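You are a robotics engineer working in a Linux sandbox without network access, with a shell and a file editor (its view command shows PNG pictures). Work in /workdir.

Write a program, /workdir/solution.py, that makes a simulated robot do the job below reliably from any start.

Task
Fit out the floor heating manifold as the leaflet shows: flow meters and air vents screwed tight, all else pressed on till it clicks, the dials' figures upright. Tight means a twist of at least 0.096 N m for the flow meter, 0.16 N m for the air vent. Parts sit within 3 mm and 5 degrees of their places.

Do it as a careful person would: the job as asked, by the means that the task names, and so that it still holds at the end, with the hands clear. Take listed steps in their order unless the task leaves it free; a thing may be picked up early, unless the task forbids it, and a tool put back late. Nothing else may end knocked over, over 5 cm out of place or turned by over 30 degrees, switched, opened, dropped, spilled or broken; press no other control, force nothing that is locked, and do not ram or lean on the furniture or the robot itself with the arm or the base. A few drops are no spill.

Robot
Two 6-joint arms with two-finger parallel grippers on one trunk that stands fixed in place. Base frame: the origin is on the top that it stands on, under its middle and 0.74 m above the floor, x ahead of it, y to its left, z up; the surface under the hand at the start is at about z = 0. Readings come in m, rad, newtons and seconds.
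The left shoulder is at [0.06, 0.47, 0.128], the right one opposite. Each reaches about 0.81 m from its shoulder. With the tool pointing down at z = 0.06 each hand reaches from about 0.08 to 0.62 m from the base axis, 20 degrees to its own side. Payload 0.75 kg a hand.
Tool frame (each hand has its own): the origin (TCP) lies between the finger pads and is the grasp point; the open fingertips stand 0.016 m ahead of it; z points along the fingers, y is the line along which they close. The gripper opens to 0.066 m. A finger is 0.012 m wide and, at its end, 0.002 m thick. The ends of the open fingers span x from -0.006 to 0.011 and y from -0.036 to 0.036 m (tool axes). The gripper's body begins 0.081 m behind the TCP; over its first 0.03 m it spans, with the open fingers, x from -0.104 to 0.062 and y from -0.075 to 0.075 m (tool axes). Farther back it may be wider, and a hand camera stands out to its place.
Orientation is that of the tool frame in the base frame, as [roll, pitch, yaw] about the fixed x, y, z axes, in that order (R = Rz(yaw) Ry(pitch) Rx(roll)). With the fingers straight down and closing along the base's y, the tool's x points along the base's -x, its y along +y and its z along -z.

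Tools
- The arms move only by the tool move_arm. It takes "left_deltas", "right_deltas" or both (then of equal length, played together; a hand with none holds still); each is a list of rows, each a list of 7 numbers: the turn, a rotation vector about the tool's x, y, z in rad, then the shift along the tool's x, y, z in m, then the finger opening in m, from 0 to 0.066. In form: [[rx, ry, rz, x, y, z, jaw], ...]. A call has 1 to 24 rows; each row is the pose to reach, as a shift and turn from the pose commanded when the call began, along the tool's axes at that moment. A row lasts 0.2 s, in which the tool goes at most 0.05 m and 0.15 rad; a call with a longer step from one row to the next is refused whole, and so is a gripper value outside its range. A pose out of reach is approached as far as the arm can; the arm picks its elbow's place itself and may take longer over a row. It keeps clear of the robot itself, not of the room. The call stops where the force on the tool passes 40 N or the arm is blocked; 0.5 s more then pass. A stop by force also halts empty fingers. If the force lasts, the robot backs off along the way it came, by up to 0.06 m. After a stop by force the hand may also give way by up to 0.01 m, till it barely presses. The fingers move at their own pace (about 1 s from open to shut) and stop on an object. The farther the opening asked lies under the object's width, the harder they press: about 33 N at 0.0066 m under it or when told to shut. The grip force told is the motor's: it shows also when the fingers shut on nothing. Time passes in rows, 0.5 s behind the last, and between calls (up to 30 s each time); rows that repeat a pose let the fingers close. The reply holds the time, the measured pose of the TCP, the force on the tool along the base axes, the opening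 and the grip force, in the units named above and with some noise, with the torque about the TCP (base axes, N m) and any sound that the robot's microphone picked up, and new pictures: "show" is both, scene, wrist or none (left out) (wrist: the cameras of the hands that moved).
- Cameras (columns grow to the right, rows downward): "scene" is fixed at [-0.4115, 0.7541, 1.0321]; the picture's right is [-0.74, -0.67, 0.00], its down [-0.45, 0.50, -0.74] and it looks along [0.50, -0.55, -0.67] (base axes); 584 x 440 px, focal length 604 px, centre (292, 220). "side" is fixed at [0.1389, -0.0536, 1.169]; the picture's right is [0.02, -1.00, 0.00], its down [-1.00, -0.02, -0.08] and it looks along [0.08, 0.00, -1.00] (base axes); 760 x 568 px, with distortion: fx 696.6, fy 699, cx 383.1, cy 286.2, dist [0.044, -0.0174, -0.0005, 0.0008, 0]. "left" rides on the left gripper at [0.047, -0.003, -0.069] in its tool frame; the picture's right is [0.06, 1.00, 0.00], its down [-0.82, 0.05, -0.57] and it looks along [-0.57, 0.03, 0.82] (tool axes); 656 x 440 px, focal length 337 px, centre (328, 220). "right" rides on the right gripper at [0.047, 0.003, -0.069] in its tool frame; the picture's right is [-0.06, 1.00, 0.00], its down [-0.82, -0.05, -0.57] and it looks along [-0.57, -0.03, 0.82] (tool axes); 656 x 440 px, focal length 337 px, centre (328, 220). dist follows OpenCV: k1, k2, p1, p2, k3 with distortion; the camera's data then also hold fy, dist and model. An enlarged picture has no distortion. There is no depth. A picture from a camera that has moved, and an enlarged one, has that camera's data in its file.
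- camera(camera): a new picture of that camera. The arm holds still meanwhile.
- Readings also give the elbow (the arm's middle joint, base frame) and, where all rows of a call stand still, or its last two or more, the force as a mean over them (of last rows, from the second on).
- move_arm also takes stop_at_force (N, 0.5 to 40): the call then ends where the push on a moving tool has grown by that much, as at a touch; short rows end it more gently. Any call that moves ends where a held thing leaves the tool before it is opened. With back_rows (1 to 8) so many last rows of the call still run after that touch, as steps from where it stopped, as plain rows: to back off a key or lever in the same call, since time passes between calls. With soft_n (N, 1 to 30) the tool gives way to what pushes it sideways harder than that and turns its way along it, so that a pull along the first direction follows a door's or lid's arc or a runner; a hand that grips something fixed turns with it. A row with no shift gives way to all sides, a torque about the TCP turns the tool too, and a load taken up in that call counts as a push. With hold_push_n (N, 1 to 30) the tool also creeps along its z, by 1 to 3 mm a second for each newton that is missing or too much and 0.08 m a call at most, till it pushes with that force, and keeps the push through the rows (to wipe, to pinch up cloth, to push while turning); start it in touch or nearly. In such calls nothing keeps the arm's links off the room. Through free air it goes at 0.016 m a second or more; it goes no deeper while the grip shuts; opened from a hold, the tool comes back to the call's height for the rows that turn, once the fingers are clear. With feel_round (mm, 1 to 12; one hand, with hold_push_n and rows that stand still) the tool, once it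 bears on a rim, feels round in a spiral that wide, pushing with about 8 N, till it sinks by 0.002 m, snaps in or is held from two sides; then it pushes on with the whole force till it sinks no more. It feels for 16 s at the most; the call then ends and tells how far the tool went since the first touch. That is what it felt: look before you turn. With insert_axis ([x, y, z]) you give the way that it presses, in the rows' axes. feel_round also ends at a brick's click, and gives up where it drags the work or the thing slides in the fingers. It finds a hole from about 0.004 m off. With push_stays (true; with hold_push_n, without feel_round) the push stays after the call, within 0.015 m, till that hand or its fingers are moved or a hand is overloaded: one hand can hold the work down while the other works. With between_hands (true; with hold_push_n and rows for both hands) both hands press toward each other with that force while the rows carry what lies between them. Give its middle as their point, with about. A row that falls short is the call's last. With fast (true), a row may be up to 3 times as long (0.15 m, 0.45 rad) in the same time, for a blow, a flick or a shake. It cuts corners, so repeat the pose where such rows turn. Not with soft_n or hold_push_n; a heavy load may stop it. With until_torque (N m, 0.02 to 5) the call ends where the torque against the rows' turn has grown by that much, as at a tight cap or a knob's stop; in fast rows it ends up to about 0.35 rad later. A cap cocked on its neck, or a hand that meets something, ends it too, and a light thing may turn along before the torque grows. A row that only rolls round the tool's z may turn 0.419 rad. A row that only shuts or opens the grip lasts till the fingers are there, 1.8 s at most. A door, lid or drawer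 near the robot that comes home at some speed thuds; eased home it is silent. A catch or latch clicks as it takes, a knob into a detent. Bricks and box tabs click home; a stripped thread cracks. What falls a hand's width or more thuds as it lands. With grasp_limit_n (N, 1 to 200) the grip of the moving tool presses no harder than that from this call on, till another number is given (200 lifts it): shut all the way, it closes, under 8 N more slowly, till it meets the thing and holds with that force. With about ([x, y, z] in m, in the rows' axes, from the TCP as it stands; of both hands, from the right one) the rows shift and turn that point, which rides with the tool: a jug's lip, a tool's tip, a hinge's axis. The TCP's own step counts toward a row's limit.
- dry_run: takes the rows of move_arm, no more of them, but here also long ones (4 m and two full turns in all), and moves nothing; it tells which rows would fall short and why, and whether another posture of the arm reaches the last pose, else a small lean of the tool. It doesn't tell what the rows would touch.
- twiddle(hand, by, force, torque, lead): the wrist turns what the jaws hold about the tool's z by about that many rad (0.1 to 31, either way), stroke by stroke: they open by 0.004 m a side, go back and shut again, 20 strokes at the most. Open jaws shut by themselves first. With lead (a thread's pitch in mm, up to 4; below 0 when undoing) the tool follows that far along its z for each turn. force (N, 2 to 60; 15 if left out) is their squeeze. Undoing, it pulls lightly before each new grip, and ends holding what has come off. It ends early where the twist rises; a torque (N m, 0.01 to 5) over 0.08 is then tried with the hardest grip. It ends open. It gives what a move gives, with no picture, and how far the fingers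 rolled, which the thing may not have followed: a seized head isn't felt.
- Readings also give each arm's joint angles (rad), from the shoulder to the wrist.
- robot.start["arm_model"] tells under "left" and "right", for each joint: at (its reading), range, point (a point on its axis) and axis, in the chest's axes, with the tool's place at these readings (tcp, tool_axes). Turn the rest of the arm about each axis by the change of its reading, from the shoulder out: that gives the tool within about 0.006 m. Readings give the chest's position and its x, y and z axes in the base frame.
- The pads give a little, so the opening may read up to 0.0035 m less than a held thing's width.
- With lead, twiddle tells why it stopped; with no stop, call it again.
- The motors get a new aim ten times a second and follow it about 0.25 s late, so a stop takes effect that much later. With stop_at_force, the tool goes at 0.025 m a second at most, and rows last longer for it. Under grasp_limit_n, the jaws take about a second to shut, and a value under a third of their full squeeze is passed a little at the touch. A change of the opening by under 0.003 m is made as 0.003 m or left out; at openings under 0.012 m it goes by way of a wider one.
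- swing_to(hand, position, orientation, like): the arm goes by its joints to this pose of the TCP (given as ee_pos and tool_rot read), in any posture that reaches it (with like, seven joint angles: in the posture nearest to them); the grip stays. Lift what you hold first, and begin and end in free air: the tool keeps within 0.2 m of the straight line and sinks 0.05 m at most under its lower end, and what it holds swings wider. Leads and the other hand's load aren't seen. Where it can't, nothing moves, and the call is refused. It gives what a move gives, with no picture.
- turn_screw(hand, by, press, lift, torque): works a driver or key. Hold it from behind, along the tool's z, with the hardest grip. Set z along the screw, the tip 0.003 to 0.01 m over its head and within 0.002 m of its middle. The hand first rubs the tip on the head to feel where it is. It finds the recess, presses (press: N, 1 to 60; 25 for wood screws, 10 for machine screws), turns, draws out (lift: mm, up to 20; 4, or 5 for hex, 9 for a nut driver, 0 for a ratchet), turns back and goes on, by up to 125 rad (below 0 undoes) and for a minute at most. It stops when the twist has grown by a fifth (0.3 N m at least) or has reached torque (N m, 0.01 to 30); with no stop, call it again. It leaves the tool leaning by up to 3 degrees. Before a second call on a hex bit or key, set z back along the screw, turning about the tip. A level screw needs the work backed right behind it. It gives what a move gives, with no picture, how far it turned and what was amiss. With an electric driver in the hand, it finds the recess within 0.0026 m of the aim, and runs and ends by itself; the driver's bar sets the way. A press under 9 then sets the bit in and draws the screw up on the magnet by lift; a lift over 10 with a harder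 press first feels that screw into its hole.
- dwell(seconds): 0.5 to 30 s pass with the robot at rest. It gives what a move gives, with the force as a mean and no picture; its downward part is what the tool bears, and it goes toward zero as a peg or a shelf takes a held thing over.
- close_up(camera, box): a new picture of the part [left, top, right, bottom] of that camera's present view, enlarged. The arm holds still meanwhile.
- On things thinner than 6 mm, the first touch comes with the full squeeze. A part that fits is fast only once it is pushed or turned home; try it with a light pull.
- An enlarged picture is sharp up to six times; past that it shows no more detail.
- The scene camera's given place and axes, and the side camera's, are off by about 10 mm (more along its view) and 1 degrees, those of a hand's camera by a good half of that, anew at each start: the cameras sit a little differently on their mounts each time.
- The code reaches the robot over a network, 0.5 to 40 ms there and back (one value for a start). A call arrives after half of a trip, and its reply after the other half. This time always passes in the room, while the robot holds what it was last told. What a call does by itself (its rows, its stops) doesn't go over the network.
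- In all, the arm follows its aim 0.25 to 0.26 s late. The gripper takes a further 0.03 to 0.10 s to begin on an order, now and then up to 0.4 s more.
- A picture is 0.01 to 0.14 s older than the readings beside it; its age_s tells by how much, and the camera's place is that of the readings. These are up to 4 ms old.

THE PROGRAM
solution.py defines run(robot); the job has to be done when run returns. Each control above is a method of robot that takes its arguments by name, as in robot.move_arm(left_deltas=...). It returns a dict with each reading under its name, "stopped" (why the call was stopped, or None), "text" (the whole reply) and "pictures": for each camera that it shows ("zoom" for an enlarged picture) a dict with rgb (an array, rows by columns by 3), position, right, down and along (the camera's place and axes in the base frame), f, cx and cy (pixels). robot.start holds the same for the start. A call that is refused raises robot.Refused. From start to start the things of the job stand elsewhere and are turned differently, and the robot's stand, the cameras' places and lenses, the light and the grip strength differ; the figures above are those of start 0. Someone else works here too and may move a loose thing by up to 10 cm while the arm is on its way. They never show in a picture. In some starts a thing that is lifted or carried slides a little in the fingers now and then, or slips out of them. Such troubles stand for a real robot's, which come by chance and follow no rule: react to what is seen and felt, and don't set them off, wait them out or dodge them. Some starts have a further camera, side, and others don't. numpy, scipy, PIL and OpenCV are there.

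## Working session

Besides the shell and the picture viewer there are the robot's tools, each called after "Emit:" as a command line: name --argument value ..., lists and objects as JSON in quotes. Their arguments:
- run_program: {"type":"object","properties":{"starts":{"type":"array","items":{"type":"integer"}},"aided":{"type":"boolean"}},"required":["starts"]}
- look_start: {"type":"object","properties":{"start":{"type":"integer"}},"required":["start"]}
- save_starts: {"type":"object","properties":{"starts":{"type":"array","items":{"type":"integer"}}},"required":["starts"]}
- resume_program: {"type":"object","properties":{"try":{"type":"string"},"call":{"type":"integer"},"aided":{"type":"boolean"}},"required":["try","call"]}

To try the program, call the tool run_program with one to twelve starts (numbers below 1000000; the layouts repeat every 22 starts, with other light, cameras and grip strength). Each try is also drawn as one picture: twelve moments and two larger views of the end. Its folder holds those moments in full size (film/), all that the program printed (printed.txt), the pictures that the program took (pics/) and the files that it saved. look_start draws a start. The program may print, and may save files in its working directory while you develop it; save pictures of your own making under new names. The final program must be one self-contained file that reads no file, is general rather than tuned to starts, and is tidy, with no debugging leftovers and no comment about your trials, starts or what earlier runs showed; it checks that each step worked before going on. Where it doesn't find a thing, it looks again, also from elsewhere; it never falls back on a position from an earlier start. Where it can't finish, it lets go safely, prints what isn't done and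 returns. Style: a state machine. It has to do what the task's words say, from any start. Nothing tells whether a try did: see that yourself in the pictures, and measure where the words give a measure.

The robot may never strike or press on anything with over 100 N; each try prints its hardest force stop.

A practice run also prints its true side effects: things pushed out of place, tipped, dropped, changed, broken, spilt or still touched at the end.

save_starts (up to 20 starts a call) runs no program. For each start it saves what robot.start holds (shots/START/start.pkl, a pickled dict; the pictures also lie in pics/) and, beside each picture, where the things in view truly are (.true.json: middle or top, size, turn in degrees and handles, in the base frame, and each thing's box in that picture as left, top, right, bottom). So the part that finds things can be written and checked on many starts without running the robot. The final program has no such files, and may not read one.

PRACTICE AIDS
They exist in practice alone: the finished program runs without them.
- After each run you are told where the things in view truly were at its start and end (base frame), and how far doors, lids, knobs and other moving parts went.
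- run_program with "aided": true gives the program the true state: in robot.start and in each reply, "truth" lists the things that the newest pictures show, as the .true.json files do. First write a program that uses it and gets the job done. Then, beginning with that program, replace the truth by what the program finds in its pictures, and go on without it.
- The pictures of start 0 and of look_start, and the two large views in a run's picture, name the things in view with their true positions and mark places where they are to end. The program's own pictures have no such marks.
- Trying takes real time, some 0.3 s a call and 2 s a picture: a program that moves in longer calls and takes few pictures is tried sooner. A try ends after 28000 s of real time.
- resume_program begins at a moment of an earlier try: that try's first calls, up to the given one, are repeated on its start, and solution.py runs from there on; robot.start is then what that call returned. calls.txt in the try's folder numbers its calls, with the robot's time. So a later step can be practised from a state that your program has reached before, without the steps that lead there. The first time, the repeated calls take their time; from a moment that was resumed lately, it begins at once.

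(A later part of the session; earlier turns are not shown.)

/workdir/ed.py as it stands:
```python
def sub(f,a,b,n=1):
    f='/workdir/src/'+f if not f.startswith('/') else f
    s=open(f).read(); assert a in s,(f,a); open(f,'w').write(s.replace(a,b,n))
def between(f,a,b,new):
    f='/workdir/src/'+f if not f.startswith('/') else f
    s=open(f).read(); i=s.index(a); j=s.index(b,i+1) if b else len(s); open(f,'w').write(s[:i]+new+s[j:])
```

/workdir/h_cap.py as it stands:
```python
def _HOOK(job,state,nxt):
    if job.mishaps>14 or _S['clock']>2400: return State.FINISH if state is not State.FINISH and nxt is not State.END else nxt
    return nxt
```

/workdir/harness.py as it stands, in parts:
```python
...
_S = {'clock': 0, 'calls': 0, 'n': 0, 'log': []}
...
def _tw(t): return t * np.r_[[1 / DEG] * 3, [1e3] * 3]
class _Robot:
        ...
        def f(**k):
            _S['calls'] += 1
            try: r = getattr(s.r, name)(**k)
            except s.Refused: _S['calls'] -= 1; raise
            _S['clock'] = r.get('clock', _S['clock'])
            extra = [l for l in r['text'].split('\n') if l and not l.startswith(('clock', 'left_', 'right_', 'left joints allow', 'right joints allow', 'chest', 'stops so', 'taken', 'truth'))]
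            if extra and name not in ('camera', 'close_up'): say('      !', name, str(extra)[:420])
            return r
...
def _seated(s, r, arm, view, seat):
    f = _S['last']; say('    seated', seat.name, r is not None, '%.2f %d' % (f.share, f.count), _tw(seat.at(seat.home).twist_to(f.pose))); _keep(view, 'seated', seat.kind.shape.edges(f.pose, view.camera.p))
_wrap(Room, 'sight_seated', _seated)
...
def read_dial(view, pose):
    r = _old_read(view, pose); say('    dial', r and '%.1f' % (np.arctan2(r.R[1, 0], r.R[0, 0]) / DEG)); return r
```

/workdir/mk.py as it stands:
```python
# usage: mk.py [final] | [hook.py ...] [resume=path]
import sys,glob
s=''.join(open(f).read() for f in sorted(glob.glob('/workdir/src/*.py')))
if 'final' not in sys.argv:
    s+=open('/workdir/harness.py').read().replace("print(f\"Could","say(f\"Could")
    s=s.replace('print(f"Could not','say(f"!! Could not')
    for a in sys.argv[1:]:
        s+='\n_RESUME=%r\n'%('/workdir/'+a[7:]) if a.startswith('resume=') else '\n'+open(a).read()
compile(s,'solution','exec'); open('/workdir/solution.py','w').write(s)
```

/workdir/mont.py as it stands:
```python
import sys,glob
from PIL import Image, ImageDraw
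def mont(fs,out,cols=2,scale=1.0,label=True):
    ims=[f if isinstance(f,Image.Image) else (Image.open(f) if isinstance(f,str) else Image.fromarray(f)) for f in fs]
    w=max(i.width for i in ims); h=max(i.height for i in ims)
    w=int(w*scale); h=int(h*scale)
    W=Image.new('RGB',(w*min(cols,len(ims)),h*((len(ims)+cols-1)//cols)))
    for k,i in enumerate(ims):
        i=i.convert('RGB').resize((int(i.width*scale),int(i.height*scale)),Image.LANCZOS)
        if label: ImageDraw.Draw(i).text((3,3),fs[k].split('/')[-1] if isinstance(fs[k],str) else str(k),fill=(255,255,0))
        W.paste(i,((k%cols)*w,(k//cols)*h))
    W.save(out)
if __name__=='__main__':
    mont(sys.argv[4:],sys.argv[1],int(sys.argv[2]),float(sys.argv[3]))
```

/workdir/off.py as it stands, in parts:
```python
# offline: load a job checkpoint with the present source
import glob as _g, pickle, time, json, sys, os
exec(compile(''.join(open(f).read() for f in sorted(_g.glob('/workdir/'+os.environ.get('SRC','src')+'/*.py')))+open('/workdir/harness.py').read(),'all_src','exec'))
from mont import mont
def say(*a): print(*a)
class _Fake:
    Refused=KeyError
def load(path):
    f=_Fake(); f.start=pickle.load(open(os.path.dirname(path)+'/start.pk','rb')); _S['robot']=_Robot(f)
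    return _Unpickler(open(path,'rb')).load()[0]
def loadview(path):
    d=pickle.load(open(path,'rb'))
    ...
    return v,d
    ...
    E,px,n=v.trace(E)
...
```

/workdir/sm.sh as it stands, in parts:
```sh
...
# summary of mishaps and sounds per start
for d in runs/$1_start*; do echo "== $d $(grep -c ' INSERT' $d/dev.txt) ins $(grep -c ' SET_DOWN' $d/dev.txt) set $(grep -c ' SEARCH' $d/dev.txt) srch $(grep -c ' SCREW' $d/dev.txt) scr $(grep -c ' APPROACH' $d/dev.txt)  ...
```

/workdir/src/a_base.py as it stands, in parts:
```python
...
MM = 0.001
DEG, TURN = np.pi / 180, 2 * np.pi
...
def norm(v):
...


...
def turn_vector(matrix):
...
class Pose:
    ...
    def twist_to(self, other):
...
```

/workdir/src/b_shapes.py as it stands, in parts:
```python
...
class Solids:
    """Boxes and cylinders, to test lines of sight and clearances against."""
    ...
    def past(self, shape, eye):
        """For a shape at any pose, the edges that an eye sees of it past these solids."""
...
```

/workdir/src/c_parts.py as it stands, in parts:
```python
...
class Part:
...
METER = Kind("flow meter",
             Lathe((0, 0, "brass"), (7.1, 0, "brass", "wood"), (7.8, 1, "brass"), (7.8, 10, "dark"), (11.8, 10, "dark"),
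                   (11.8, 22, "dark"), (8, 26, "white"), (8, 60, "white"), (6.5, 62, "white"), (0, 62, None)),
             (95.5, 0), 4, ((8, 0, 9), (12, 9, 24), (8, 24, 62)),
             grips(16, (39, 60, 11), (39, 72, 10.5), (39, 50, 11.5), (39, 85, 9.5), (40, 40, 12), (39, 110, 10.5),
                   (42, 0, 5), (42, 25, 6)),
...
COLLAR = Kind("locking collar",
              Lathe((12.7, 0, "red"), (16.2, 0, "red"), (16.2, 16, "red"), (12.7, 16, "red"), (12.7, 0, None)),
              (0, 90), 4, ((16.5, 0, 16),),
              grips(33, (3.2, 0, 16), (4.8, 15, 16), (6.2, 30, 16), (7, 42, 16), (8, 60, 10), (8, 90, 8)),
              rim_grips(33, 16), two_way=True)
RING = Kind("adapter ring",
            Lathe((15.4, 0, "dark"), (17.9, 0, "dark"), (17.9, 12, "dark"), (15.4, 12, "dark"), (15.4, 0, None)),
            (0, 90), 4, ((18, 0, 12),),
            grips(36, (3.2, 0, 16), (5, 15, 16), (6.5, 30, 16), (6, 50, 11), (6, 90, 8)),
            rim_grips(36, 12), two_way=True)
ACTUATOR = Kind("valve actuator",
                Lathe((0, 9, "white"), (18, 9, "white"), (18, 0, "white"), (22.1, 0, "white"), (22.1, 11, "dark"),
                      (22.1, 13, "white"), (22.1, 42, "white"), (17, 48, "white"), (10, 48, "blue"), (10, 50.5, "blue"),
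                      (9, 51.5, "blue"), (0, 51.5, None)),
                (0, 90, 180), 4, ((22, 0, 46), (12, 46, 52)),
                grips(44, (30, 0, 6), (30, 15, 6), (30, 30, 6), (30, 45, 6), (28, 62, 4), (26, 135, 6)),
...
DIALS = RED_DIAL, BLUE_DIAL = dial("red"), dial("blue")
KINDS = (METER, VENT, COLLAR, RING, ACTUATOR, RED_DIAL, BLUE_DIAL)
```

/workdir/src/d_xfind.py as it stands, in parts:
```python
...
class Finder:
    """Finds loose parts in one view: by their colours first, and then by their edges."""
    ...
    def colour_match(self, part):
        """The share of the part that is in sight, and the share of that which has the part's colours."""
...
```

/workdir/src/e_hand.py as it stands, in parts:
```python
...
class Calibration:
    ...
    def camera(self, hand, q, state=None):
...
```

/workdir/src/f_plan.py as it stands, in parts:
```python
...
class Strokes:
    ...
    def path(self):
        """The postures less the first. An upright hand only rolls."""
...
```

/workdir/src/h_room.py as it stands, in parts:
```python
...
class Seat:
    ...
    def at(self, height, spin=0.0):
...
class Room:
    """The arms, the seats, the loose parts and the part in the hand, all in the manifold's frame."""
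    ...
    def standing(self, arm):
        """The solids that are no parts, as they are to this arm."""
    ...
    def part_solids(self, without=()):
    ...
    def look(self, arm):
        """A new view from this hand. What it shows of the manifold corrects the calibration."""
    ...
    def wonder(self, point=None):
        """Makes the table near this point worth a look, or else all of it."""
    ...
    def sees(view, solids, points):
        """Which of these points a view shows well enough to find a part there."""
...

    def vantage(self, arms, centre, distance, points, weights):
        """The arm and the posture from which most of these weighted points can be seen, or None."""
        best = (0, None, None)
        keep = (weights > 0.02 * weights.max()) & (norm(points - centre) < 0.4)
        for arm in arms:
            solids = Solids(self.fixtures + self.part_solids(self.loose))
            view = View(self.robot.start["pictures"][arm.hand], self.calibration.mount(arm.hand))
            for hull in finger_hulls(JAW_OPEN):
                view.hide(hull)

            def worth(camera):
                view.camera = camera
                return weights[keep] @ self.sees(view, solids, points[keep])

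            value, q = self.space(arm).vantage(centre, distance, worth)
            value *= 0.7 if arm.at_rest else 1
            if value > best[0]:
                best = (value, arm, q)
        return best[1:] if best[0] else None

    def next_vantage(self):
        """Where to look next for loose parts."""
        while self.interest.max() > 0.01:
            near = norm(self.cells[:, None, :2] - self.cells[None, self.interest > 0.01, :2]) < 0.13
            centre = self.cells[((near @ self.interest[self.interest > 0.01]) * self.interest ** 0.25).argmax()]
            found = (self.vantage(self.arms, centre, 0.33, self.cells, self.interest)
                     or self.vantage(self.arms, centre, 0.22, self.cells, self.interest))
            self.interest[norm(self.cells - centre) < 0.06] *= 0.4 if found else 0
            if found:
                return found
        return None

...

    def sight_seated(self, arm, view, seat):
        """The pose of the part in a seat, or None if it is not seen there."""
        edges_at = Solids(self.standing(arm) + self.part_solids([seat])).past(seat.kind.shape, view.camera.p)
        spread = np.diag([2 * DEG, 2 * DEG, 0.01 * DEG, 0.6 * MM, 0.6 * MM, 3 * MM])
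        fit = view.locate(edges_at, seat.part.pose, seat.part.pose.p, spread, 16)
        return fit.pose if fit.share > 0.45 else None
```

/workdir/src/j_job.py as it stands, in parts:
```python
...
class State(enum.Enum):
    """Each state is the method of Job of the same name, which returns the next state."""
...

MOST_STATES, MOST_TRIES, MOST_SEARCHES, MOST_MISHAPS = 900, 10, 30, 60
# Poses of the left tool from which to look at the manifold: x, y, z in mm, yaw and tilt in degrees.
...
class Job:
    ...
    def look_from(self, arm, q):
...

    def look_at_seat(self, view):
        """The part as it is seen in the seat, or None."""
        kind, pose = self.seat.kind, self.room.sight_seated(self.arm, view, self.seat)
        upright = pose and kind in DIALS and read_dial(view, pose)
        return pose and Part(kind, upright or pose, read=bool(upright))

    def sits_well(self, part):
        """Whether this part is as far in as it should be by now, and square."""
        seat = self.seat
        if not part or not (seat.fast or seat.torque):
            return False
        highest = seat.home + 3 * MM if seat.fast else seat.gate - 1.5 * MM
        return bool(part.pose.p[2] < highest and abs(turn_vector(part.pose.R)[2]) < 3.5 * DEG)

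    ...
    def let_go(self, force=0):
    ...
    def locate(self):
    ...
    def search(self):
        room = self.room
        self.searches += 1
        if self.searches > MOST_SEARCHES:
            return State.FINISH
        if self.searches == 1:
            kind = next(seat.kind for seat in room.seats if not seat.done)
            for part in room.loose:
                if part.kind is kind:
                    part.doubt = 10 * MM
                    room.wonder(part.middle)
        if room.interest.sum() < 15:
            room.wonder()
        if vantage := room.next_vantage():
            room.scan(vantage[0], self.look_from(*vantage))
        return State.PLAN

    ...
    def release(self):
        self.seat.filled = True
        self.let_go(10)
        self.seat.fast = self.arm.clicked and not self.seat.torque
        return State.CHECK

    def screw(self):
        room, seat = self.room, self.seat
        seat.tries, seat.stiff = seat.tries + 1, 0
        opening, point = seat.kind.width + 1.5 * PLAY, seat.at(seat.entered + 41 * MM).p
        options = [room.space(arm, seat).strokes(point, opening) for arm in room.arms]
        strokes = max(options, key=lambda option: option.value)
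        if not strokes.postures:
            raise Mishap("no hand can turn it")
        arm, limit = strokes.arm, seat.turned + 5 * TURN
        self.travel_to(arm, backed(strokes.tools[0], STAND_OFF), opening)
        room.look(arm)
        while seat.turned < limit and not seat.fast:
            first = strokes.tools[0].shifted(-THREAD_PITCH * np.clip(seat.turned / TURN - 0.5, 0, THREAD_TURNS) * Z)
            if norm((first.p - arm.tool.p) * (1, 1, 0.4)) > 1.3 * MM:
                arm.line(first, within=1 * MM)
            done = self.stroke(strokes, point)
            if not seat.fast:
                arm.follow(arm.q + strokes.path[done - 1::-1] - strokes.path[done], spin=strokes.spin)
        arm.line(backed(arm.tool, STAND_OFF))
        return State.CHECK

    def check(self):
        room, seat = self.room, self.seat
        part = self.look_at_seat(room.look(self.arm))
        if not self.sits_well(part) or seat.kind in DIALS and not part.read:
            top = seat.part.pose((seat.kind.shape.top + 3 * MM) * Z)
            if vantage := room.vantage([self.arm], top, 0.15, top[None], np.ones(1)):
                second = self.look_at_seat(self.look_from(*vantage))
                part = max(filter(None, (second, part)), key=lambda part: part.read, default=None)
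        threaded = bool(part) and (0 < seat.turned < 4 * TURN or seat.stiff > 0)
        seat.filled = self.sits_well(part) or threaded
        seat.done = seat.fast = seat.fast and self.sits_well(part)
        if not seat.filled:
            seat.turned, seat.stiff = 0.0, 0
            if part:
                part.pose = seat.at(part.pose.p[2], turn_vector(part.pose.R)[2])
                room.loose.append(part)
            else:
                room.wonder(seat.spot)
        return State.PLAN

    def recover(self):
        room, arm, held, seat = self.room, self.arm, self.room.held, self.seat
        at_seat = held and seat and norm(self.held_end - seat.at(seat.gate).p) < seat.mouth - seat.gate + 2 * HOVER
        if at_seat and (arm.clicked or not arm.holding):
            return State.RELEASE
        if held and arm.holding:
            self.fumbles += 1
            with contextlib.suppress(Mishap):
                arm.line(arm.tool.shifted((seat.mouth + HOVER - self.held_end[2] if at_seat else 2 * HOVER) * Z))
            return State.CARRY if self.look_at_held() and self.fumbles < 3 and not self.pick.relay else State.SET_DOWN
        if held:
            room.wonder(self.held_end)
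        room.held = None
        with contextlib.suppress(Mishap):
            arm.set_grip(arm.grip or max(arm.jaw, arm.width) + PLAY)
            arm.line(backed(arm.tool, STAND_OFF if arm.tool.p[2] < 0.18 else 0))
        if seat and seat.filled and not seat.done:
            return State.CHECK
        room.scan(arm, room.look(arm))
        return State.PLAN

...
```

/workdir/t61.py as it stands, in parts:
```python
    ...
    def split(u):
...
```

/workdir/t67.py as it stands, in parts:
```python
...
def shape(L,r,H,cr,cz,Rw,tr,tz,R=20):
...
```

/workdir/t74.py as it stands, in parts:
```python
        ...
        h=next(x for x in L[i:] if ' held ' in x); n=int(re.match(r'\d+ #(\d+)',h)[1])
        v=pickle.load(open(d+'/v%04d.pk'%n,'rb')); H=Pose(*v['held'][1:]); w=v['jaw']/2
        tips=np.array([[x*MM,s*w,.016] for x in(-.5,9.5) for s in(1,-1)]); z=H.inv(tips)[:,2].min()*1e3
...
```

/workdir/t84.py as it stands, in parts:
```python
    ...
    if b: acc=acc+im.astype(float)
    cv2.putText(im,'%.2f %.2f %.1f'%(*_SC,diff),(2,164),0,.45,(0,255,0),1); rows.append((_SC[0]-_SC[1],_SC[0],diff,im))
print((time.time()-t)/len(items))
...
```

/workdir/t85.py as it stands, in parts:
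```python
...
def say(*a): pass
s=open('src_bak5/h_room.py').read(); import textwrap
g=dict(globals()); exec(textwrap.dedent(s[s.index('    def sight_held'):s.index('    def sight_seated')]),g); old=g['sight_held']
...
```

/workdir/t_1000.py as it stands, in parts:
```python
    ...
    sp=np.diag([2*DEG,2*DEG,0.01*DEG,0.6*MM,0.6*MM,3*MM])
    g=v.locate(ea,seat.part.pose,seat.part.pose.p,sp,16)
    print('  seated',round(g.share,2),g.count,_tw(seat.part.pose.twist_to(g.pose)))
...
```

```bash
cd /workdir; python3 - <<'E'
from ed import *
sub('h_room.py','''    def vantage(self, arms, centre, distance, points, weights):
        """The arm and the posture from which most of these weighted points can be seen, or None."""
        best = (0, None, None)
        keep = (weights > 0.02 * weights.max()) & (norm(points - centre) < 0.4)
        for arm in arms:
''','''    def vantage(self, centre, distance, points, weights, earlier=()):
        """The arm and posture that show most of these weighted points, not as the earlier views did, or None."""
        best = (0, None, None)
        keep = (weights > 0.02 * weights.max()) & (norm(points - centre) < 0.4)
        for arm in self.arms:
''')
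sub('h_room.py','''                view.camera = camera
                return weights[keep] @ self.sees(view, solids, points[keep])
''','''                view.camera = camera
                fresh = all(norm(camera.p - other.camera.p) > 0.06 for other in earlier)
                return fresh * weights[keep] @ self.sees(view, solids, points[keep])
''')
sub('h_room.py','''            found = (self.vantage(self.arms, centre, 0.33, self.cells, self.interest)
                     or self.vantage(self.arms, centre, 0.22, self.cells, self.interest))
''','''            found = (self.vantage(centre, 0.33, self.cells, self.interest)
                     or self.vantage(centre, 0.22, self.cells, self.interest))
''')
between('h_room.py','    def sight_seated(',None,'''    def sight_seated(self, arm, view, seat):
        """The part in a seat as a near view shows it, or None."""
        edges_at = Solids(self.standing(arm) + self.part_solids([seat])).past(seat.kind.shape, view.camera.p)
        pose, spread = seat.part.pose, np.diag([2 * DEG, 2 * DEG, 0.01 * DEG, 0.6 * MM, 0.6 * MM, 3 * MM])
        fits = view.fit(edges_at, pose, pose.p, spread, (5, 3)), view.locate(edges_at, pose, pose.p, spread, 16)
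        fit = max(fits, key=lambda fit: fit.worth)
        if fit.share < 0.45 or fit.count < 40 or norm(view.camera.p - pose.p) > 0.25:
            return None
        part = Part(seat.kind, fit.pose, merit=fit.share)
        if seat.kind in DIALS and (upright := read_dial(view, part.pose)):
            part.pose, part.read = upright, True
        return part
''')
between('j_job.py','    def look_at_seat(','    def sits_well(','''    def look_at_seat(self):
        """The part as it is best seen in the seat, or None. Unless it clearly sits well, it is seen from more sides."""
        room, seat, views, best = self.room, self.seat, [], None
        top = seat.part.pose((seat.kind.shape.top + 3 * MM) * Z)
        while len(views) < MOST_LOOKS and not (self.sits_well(best) and best.read == (seat.kind in DIALS)):
            vantage = views and room.vantage(top, 0.15, top[None], np.ones(1), views)
            views.append(self.look_from(*vantage) if vantage else room.look(self.arm))
            parts = filter(None, (best, room.sight_seated(self.arm, views[-1], seat)))
            best = max(parts, key=lambda part: (part.read, part.merit), default=None)
        return best

''')
sub('j_job.py','MOST_STATES, MOST_TRIES, MOST_SEARCHES, MOST_MISHAPS = 900, 10, 30, 60','MOST_STATES, MOST_TRIES, MOST_LOOKS, MOST_SEARCHES, MOST_MISHAPS = 900, 10, 4, 36, 60')
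sub('j_job.py','''        if room.interest.sum() < 15:
''','''        tried = [seat for seat in room.seats if seat.tries and not seat.filled]
        if tried and self.searches % 6 == 3:
            self.seat = tried[self.searches // 6 % len(tried)]
            return State.CHECK
        if room.interest.sum() < 15:
''')
sub('j_job.py','''        self.seat.filled = True
        self.let_go(10)
        self.seat.fast = self.arm.clicked and not self.seat.torque
''','''        seat = self.seat
        seat.filled, seat.fast, seat.turned, seat.stiff = True, False, 0.0, 0
        self.let_go(10)
        seat.fast = self.arm.clicked and not seat.torque
''')
sub('j_job.py','seat.tries, seat.stiff = seat.tries + 1, 0','seat.tries, seat.fast, seat.stiff = seat.tries + 1, False, 0')
between('j_job.py','    def check(self):','    def recover(','''    def check(self):
        room, seat = self.room, self.seat
        room.loose = [part for part in room.loose if norm(part.middle - seat.part.middle) > 25 * MM]
        part = self.look_at_seat()
        threaded = bool(part) and (0 < seat.turned < 4 * TURN or seat.stiff > 0)
        seat.filled, seat.done = self.sits_well(part) or threaded, self.sits_well(part) and seat.fast
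        if not part:
            room.wonder(seat.spot)
        elif not seat.filled:
            part.pose = seat.at(part.pose.p[2], turn_vector(part.pose.R)[2])
            room.loose.append(part)
        return State.PLAN

''')
sub('/workdir/harness.py','''    f = _S['last']; say('    seated', seat.name, r is not None, '%.2f %d' % (f.share, f.count), _tw(seat.at(seat.home).twist_to(f.pose)));''','''    f = _S['last']; say('    seated', seat.name, r is not None, '%.2f %d' % (r.merit if r else f.share, f.count), _tw(seat.at(seat.home).twist_to(r.pose if r else f.pose)), 'search %.2f' % f.share);''')
E
cat > t_seat.py <<'E'
exec(open('off.py').read())
import multiprocessing as mp
def say(*a): pass
def _keep(*a): pass
def one(d):
    out=[]; js=sorted(_g.glob(d+'/j*.pk'))
    for l in open(d+'/dev.txt'):
        m=re.search(r'#(\d+)\s+seated (.*) (True|False) ([\d.]+) (\d+) \[(.*)\]',l)
        if not m: continue
        n=int(m[1]); j=[f for f in js if int(f[-7:-3])<n][-1]
        try: job=load(j); v,dd=loadview(d+'/v%04d.pk'%n)
        except Exception as e: out.append((d,n,'ERR',repr(e))); continue
        seat=next(s for s in job.room.seats if s.name==m[2]); arm=next(a for a in job.room.arms if a.hand==dd['hand'])
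        r=job.room.sight_seated(arm,v,seat); f=_S['last']
        z=lambda p:(p.p[2]-seat.home)*1e3
        # the same seat one step on, which is empty or lacks its top part
        out.append((d,n,seat.name,seat.fast,float(m[4]),float(m[6].split()[5]),f.share,z(f.pose),r and r.merit,r and z(r.pose),f.count,norm(v.camera.p-seat.part.pose.p)))
    return out
ds=[d for d in sorted(_g.glob('runs/03[4-7]_*')) if os.path.exists(d+'/dev.txt')]
with mp.Pool(8) as p: R=sum(p.map(one,ds),[])
pickle.dump(R,open('t_seat.pk','wb'))
print(len(R),'err',[r for r in R if r[2]=='ERR'][:3]); R=[r for r in R if r[2]!='ERR']
print('count min',sorted(r[10] for r in R)[:8],'dist max',np.sort([r[11] for r in R])[-5:]*1e3)
for r in R:
    if r[8] is None or abs(r[9]-r[7])>1.2 or r[8]<0.52: print(r[0][5:],r[1],r[2],r[3],'log %.2f %.1f search %.2f %.1f'%r[4:8],'new',r[8] and '%.2f %.1f'%r[8:10])
E
nproc; time python3 t_seat.py
```

```text
2
1195 err []
count min [60, 61, 62, 72, 74, 86, 88, 89] dist max [185.8 187.5 194.3 208.2 215.1]
034_start1 810 air vent on the flow bar False log 0.26 -1.4 search 0.24 8.9 new None
034_start1 813 air vent on the flow bar False log 0.34 3.0 search 0.37 -2.6 new None
034_start11 932 adapter ring 4 True log 0.71 -4.8 search 0.71 -4.8 new 0.86 -0.1
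034_start3 840 air vent on the return bar False log 0.51 0.9 search 0.45 2.2 new 0.51 6.6
034_start4 1046 adapter ring 1 True log 0.75 -5.1 search 0.75 -5.1 new 0.90 0.1
034_start5 281 flow meter 3 False log 0.48 6.4 search 0.48 6.4 new 0.48 6.4
034_start8 752 air vent on the return bar False log 0.62 3.9 search 0.52 1.0 new 0.58 4.0
034_start8 967 adapter ring 2 True log 0.65 -0.9 search 0.65 -0.9 new 0.74 1.2
036_start101 820 air vent on the flow bar False log 0.64 1.8 search 0.64 1.8 new 0.76 4.5
036_start102 516 locking collar 3 True log 0.79 -1.3 search 0.79 -1.3 new 0.84 -0.1
037_start104 1033 valve actuator 3 True log 0.51 0.7 search 0.51 0.7 new 0.51 0.7
037_start118 63 flow meter 1 False log 0.51 5.4 search 0.51 5.4 new 0.51 5.4
037_start118 832 air vent on the return bar False log 0.49 1.9 search 0.49 1.9 new 0.52 4.1
037_start119 60 flow meter 1 False log 0.48 5.5 search 0.48 5.5 new 0.48 5.5
037_start120 669 air vent on the flow bar False log 0.61 1.8 search 0.61 1.8 new 0.60 4.7
real	0m44.729s
user	1m22.477s
sys	0m3.948s
```

```bash
cd /workdir; cat > t_empty.py <<'E'
exec(open('off.py').read())
import multiprocessing as mp
def say(*a): pass
def _keep(*a): pass
def one(d):
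    out=[]; js=sorted(_g.glob(d+'/j*.pk'))
    for l in open(d+'/dev.txt'):
        m=re.search(r'#(\d+)\s+seated (.*) (True|False) ([\d.]+) (\d+) \[(.*)\]',l)
        if not m: continue
        n=int(m[1]); j=[f for f in js if int(f[-7:-3])<n][-1]
        job=load(j); v,dd=loadview(d+'/v%04d.pk'%n)
        seat=next(s for s in job.room.seats if s.name==m[2]); arm=next(a for a in job.room.arms if a.hand==dd['hand'])
        for s in job.room.seats:
            if not s.filled and norm(s.spot-seat.spot)<0.11 and not (s.kind is COLLAR and seat.kind is METER) and not (s.kind is ACTUATOR and seat.kind not in (RING,ACTUATOR)):
                s.fast=True; r=job.room.sight_seated(arm,v,s); f=_S['last']
                if f.count>=40: out.append((s.kind.name,f.share,r.merit if r else 0,(r.pose.p[2]-s.home)*1e3 if r else 0,d,n,s.name))
    return out
ds=[d for d in sorted(_g.glob('runs/03[67]_*')) if os.path.exists(d+'/dev.txt')]
with mp.Pool(2) as p: R=sum(p.map(one,ds),[])
for k in KINDS:
    a=[r for r in R if r[0]==k.name]
    print(k.name,len(a),'search>0.45:',sum(r[1]>.45 for r in a),'new seen:',sum(r[2]>0 for r in a),'of these low',sum(r[2]>0 and r[3]<3 for r in a),np.sort([r[2] for r in a])[-6:]*100)
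pickle.dump(R,open('t_empty.pk','wb'))
E
time python3 t_empty.py
sed -i 's/g=v.locate(ea,seat.part.pose,seat.part.pose.p,sp,16)/g=max(v.fit(ea,seat.part.pose,seat.part.pose.p,sp,(5,3)),v.locate(ea,seat.part.pose,seat.part.pose.p,sp,16),key=lambda f:f.worth)/' t_1000.py; python3 t_1000.py
```

```text
flow meter 158 search>0.45: 3 new seen: 3 of these low 3 [ 0.   0.   0.  48.  50.9 61.5]
air vent 88 search>0.45: 6 new seen: 6 of these low 6 [49.1 49.1 50.3 52.4 58.4 62.1]
locking collar 53 search>0.45: 41 new seen: 41 of these low 32 [66.  69.3 69.6 70.8 74.5 82.5]
adapter ring 250 search>0.45: 59 new seen: 62 of these low 60 [66.1 67.5 71.1 75.5 82.  84.8]
valve actuator 360 search>0.45: 2 new seen: 2 of these low 2 [ 0.   0.   0.   0.  46.3 54.1]
red dial 66 search>0.45: 2 new seen: 2 of these low 1 [ 0.   0.   0.   0.  49.2 63.2]
blue dial 53 search>0.45: 0 new seen: 0 of these low 0 [0 0 0 0 0 0]
547 anchor 0.87 317
  seated 0.72 101 [-3.3  3.2 -0.  -0.7 -0.6 -0.1]
550 anchor 0.86 335
  seated 0.8 101 [-3.3  3.5 -0.  -0.7 -0.7 -0.3]
553 anchor 0.87 281
  seated 0.76 100 [-2.7  3.  -0.  -0.8 -0.6 -0. ]
real	0m45.049s
user	1m24.572s
sys	0m2.378s
```

```bash
cd /workdir; cat > t_col.py <<'E'
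exec(open('off.py').read())
import multiprocessing as mp
def say(*a): pass
def _keep(*a): pass
def one(d):
    out=[]; js=sorted(_g.glob(d+'/j*.pk'))
    for l in open(d+'/dev.txt'):
        m=re.search(r'#(\d+)\s+seated (.*) (True|False) ([\d.]+) (\d+) \[(.*)\]',l)
        if not m: continue
        n=int(m[1]); j=[f for f in js if int(f[-7:-3])<n][-1]
        job=load(j); v,dd=loadview(d+'/v%04d.pk'%n); room=job.room
        seat=next(s for s in room.seats if s.name==m[2]); arm=next(a for a in room.arms if a.hand==dd['hand'])
        for s in room.seats:
            if s is seat or not s.filled and norm(s.spot-seat.spot)<0.11 and not (s.kind is COLLAR and seat.kind is METER) and not (s.kind is ACTUATOR and seat.kind not in (RING,ACTUATOR)):
                if s is not seat: s.fast=True
                r=room.sight_seated(arm,v,s)
                if r:
                    F=Finder(v,room.standing(arm)+room.part_solids([s]),room.on_table)
                    out.append((s.kind.name,s is seat,r.merit,*F.colour_match(r),d,n,s.name))
    return out
ds=[d for d in sorted(_g.glob('runs/03[4-7]_*')) if os.path.exists(d+'/dev.txt')]
with mp.Pool(2) as p: R=sum(p.map(one,ds),[])
for k in KINDS:
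    t=np.sort([r[4] for r in R if r[0]==k.name and r[1]])*100; e=np.sort([r[4] for r in R if r[0]==k.name and not r[1]])*100
    print(k.name,'true',len(t),t[:6],np.median(t).round(),'empty',len(e),e[-6:])
pickle.dump(R,open('t_col.pk','wb'))
E
time python3 t_col.py
```

```text
flow meter true 385 [17.6 17.7 23.8 24.3 42.3 43.9] 83.0 empty 8 [15.8 16.  24.1 68.8 73.7 78.2]
air vent true 181 [72.4 77.6 79.  79.2 79.9 80.1] 95.0 empty 16 [27.1 32.2 34.6 35.  35.3 54.3]
locking collar true 187 [90.9 91.2 91.6 91.8 92.  92.2] 97.0 empty 96 [ 5.6  6.1  6.4  6.8  7.3 12.2]
adapter ring true 176 [68.3 68.4 69.  69.2 70.2 70.2] 76.0 empty 110 [34.1 35.3 37.2 38.1 39.2 62.9]
valve actuator true 175 [75.8 77.  77.8 81.1 81.5 82.1] 98.0 empty 4 [ 6.3  7.8 11.8 17.8]
red dial true 46 [93.1 93.3 93.8 93.9 94.3 94.6] 97.0 empty 6 [0.1 0.1 0.2 2.5 5.6 7.2]
blue dial true 43 [90.7 92.7 92.9 93.4 94.2 94.6] 97.0 empty 0 []
real	2m49.091s
user	5m19.993s
sys	0m3.095s
```

```bash
cd /workdir; cat > t_col2.py <<'E'
exec(open('off.py').read())
R=pickle.load(open('t_col.pk','rb')); ims=[]
for r in R:
    if (r[1] and r[4]<0.55) or (not r[1] and r[4]>0.5):
        print(r[0],r[1],'%.2f %.2f %.2f'%r[2:5],r[5:]); ims.append(loadview(r[5]+'/v%04d.pk'%r[6])[0].rgb)
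mont(ims,'v/a.png',4,0.6)
E
python3 t_col2.py
```

```text
adapter ring False 0.64 0.35 0.63 ('runs/034_start7', 416, 'adapter ring 3')
flow meter True 0.74 0.98 0.24 ('runs/034_start8', 301, 'flow meter 3')
flow meter True 0.67 0.98 0.18 ('runs/035_start12', 58, 'flow meter 4')
flow meter True 0.74 0.98 0.18 ('runs/035_start12', 278, 'flow meter 2')
flow meter True 0.69 0.98 0.44 ('runs/035_start13', 426, 'flow meter 2')
flow meter False 0.45 0.59 0.69 ('runs/035_start14', 58, 'flow meter 4')
flow meter True 0.72 0.96 0.24 ('runs/036_start102', 149, 'flow meter 1')
air vent False 0.49 0.34 0.54 ('runs/036_start110', 490, 'air vent on the flow bar')
flow meter False 0.48 0.86 0.74 ('runs/036_start111', 144, 'flow meter 3')
flow meter False 0.62 0.79 0.78 ('runs/036_start111', 261, 'flow meter 3')
flow meter True 0.71 0.97 0.50 ('runs/037_start114', 428, 'flow meter 3')
flow meter True 0.74 0.98 0.46 ('runs/037_start122', 61, 'flow meter 4')
flow meter True 0.69 0.97 0.42 ('runs/037_start122', 287, 'flow meter 2')
```

View /workdir/v/a.png

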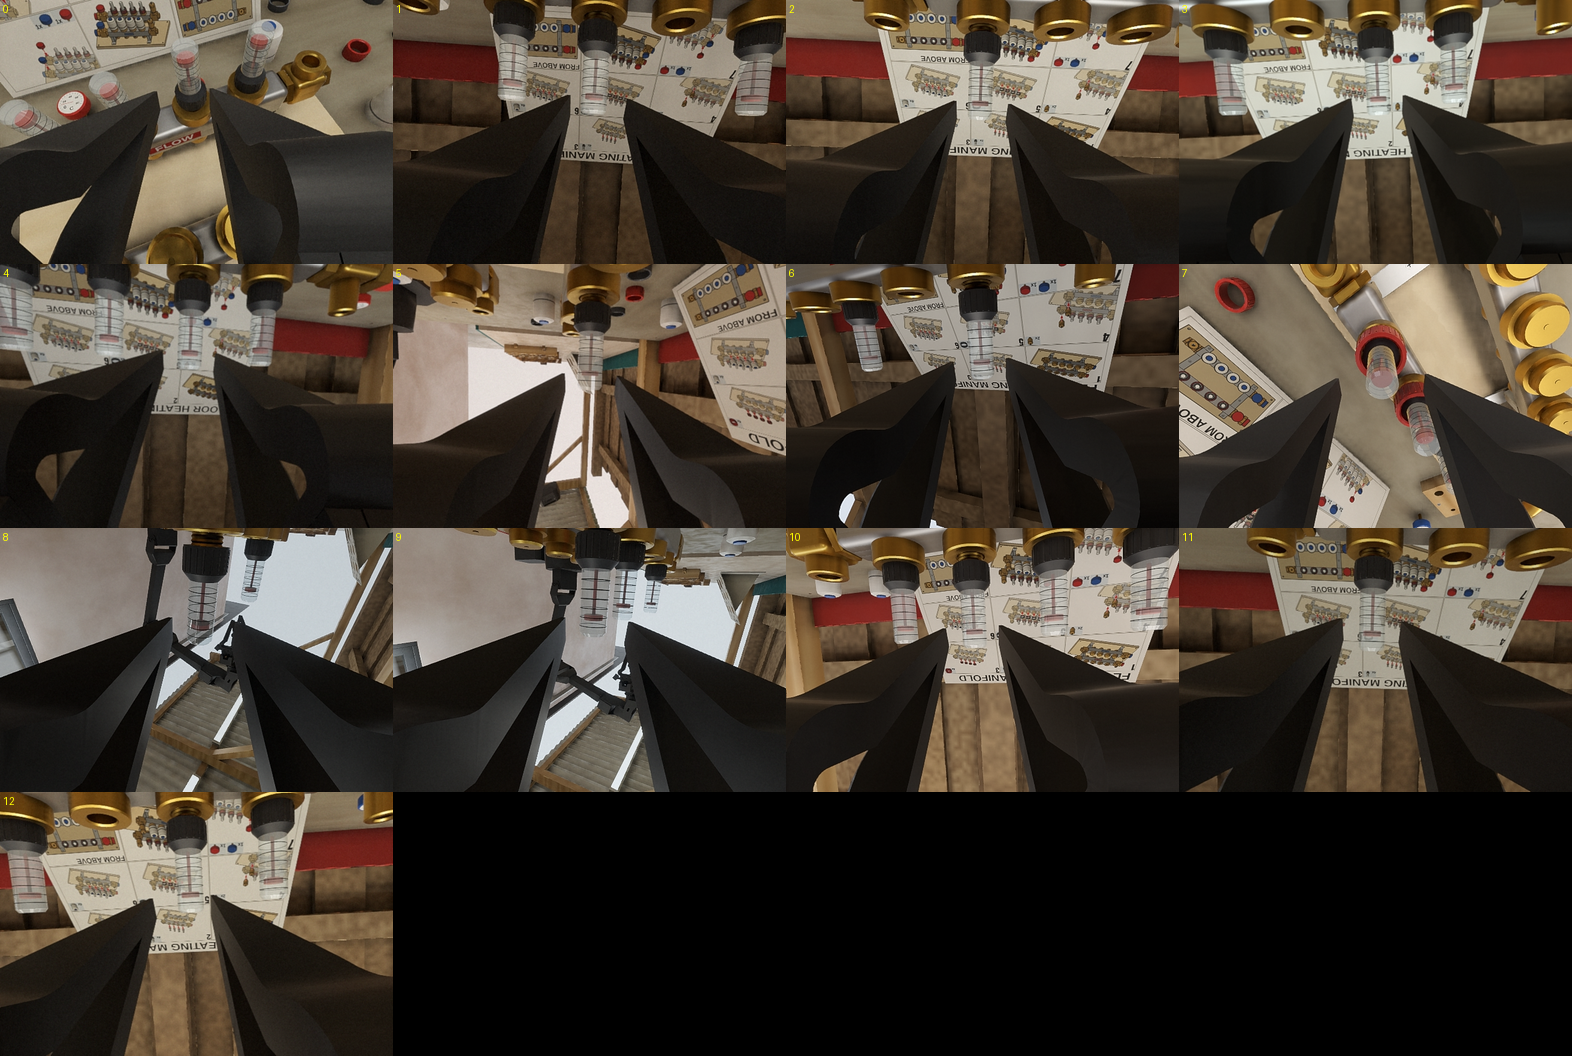

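```bash
cd /workdir; python3 - <<'E'
from ed import *
between('h_room.py','    def sight_seated(',None,'''    def sight_seated(self, arm, view, seat):
        """The part in a seat as a near view shows it, or None.

        A part that is pressed on has much the outline of its bare seat, so its colours have to match too.
        """
        others = self.standing(arm) + self.part_solids([seat])
        edges_at = Solids(others).past(seat.kind.shape, view.camera.p)
        pose, spread = seat.part.pose, np.diag([2 * DEG, 2 * DEG, 0.01 * DEG, 0.6 * MM, 0.6 * MM, 3 * MM])
        fits = view.fit(edges_at, pose, pose.p, spread, (5, 3)), view.locate(edges_at, pose, pose.p, spread, 16)
        fit = max(fits, key=lambda fit: fit.worth)
        part = Part(seat.kind, fit.pose, merit=fit.share)
        if fit.share < 0.45 or fit.count < 40 or norm(view.camera.p - pose.p) > 0.25:
            return None
        if not seat.torque and Finder(view, others, self.on_table).colour_match(part)[1] < 0.5:
            return None
        if seat.kind in DIALS and (upright := read_dial(view, part.pose)):
            part.pose, part.read = upright, True
        return part
''')
E
cat > h_doubt.py <<'E'
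# exercise the re-check paths: blind the first few sightings of some seats
_blind = {'locking collar 3': 4, 'flow meter 2': 1, 'adapter ring 2': 2}
_true_seated = Room.sight_seated
def _fake_seated(s, arm, view, seat):
    r = _true_seated(s, arm, view, seat)
    if seat.name == 'flow meter 4' and seat.fast and _S.setdefault('m4', 0) < 4:
        _S['m4'] += 1; say('    BLIND'); return None
    if _blind.get(seat.name, 0) > 0:
        _blind[seat.name] -= 1; say('    BLIND'); return None
    return r
Room.sight_seated = _fake_seated
E
python3 mk.py h_cap.py h_doubt.py; cat sm.sh
```

```text
#!/bin/bash
# summary of mishaps and sounds per start
for d in runs/$1_start*; do echo "== $d $(grep -c ' INSERT' $d/dev.txt) ins $(grep -c ' SET_DOWN' $d/dev.txt) set $(grep -c ' SEARCH' $d/dev.txt) srch $(grep -c ' SCREW' $d/dev.txt) scr $(grep -c ' APPROACH' $d/dev.txt) appr $(grep -c 'sink off' $d/dev.txt) sinks $(grep -c 'heard: snap' $d/dev.txt) snaps $(grep -c 'look [lr] free' $d/dev.txt) free"; grep "!!\|heard:.*pop\|thud\|crack\|Traceback\|seated.*False" $d/dev.txt | cut -c1-${2:-150} | head -${3:-12}; done
```

Emit:
run_program --starts '[1000,1003]' --aided true

```text
start 1000: the program ran to its end; ended at 1581 s after 1243 calls; force stops 0; side effects: none; picture: runs/039_start1000/film.png
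truly, at the start (base frame, m): flow meter middle [0.166, -0.031, 0.011], turned 95.0 degrees; locking collar middle [0.24, -0.124, 0.008], turned -43.0 degrees; adapter ring middle [0.108, -0.284, 0.006], turned -54.0 degrees; valve actuator middle [0.397, -0.479, 0.026], turned -145.0 degrees; flow meter middle [0.535, -0.035, 0.011], turned 17.0 degrees; locking collar middle [0.215, -0.009, 0.008], turned -165.0 degrees; adapter ring middle [0.278, -0.639, 0.006], turned 70.0 degrees; valve actuator middle [0.365, -0.613, 0.026], turned -157.0 degrees; flow meter middle [0.351, 0.276, 0.011], turned 107.0 degrees; locking collar middle [0.514, -0.169, 0.008], turned -96.0 degrees; adapter ring middle [0.309, -0.402, 0.006], turned 113.0 degrees; valve actuator middle [0.51, -0.419, 0.026], turned 133.0 degrees; flow meter middle [0.398, 0.301, 0.011], turned 52.0 degrees; locking collar middle [0.467, -0.344, 0.008], turned -70.0 degrees; adapter ring middle [0.47, -0.56, 0.006], turned -134.0 degrees; valve actuator middle [0.678, -0.497, 0.026], turned 107.0 degrees
truly, at the end (base frame, m): flow meter middle [0.415, -0.195, 0.134], turned -54.0 degrees; locking collar middle [0.415, -0.045, 0.121], turned 13.0 degrees; adapter ring middle [0.315, -0.045, 0.104], turned -74.0 degrees; valve actuator middle [0.315, -0.095, 0.128], turned -76.0 degrees; flow meter middle [0.415, -0.045, 0.134], turned 89.0 degrees; locking collar middle [0.415, -0.145, 0.121], turned -145.0 degrees; adapter ring middle [0.315, -0.145, 0.104], turned 159.0 degrees; valve actuator middle [0.315, -0.045, 0.128], turned -77.0 degrees; flow meter middle [0.415, -0.145, 0.134], turned 74.0 degrees; locking collar middle [0.415, -0.195, 0.121], turned -86.0 degrees; adapter ring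 middle [0.315, -0.095, 0.104], turned 153.0 degrees; valve actuator middle [0.315, -0.145, 0.128], turned -166.0 degrees; flow meter middle [0.415, -0.095, 0.134], turned 151.0 degrees; locking collar middle [0.415, -0.095, 0.121], turned -100.0 degrees; adapter ring middle [0.315, -0.195, 0.104], turned -74.0 degrees; valve actuator middle [0.315, -0.195, 0.128], turned 6.0 degrees
The manifold is fitted out.

start 1003: the program ran to its end; ended at 1507 s after 1121 calls; force stops 0; side effects: none; picture: runs/039_start1003/film.png
truly, at the start (base frame, m): flow meter middle [0.209, -0.049, 0.011], turned 179.0 degrees; locking collar middle [0.51, -0.163, 0.008], turned -22.0 degrees; adapter ring middle [0.513, -0.23, 0.006], turned 49.0 degrees; valve actuator middle [0.349, -0.392, 0.026], turned 132.0 degrees; flow meter middle [0.441, 0.399, 0.011], turned 171.0 degrees; locking collar middle [0.178, -0.169, 0.008], turned -147.0 degrees; adapter ring middle [0.503, -0.48, 0.006], turned 118.0 degrees; valve actuator middle [0.492, -0.355, 0.026], turned -42.0 degrees; flow meter middle [0.534, 0.117, 0.011], turned 65.0 degrees; locking collar middle [0.196, 0.059, 0.008], turned 122.0 degrees; adapter ring middle [0.37, -0.255, 0.006], turned 44.0 degrees; valve actuator middle [0.42, -0.532, 0.026], turned 88.0 degrees; flow meter middle [0.532, 0.043, 0.011], turned 18.0 degrees; locking collar middle [0.561, -0.292, 0.008], turned 5.0 degrees; adapter ring middle [0.221, -0.248, 0.006], turned 72.0 degrees; valve actuator middle [0.196, -0.388, 0.026], turned 104.0 degrees
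truly, at the end (base frame, m): flow meter middle [0.415, 0.055, 0.134], turned -100.0 degrees; locking collar middle [0.131, 0.007, 0.008], turned -56.0 degrees; adapter ring middle [0.513, -0.23, 0.006], turned 49.0 degrees; valve actuator middle [0.349, -0.392, 0.026], turned 132.0 degrees; flow meter middle [0.415, -0.095, 0.134], turned 135.0 degrees; locking collar middle [0.415, -0.095, 0.121], turned 93.0 degrees; adapter ring middle [0.503, -0.48, 0.006], turned 118.0 degrees; valve actuator middle [0.492, -0.355, 0.026], turned -42.0 degrees; flow meter middle [0.415, 0.005, 0.134], turned -155.0 degrees; locking collar middle [0.415, 0.055, 0.121], turned 153.0 degrees; adapter ring middle [0.37, -0.255, 0.006], turned 44.0 degrees; valve actuator middle [0.42, -0.532, 0.026], turned 88.0 degrees; flow meter middle [0.415, -0.045, 0.134], turned -165.0 degrees; locking collar middle [0.415, -0.045, 0.121], turned 51.0 degrees; adapter ring middle [0.221, -0.248, 0.006], turned 72.0 degrees; valve actuator middle [0.196, -0.388, 0.026], turned 104.0 degrees
Not done: locking collar 2, locking collar 3, air vent on the flow bar, air vent on the return bar, adapter ring 1, adapter ring 2, adapter ring 3, adapter ring 4, valve actuator 1, valve actuator 2, valve actuator 3, valve actuator 4, red dial on the flow bar, blue dial on the return bar
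```

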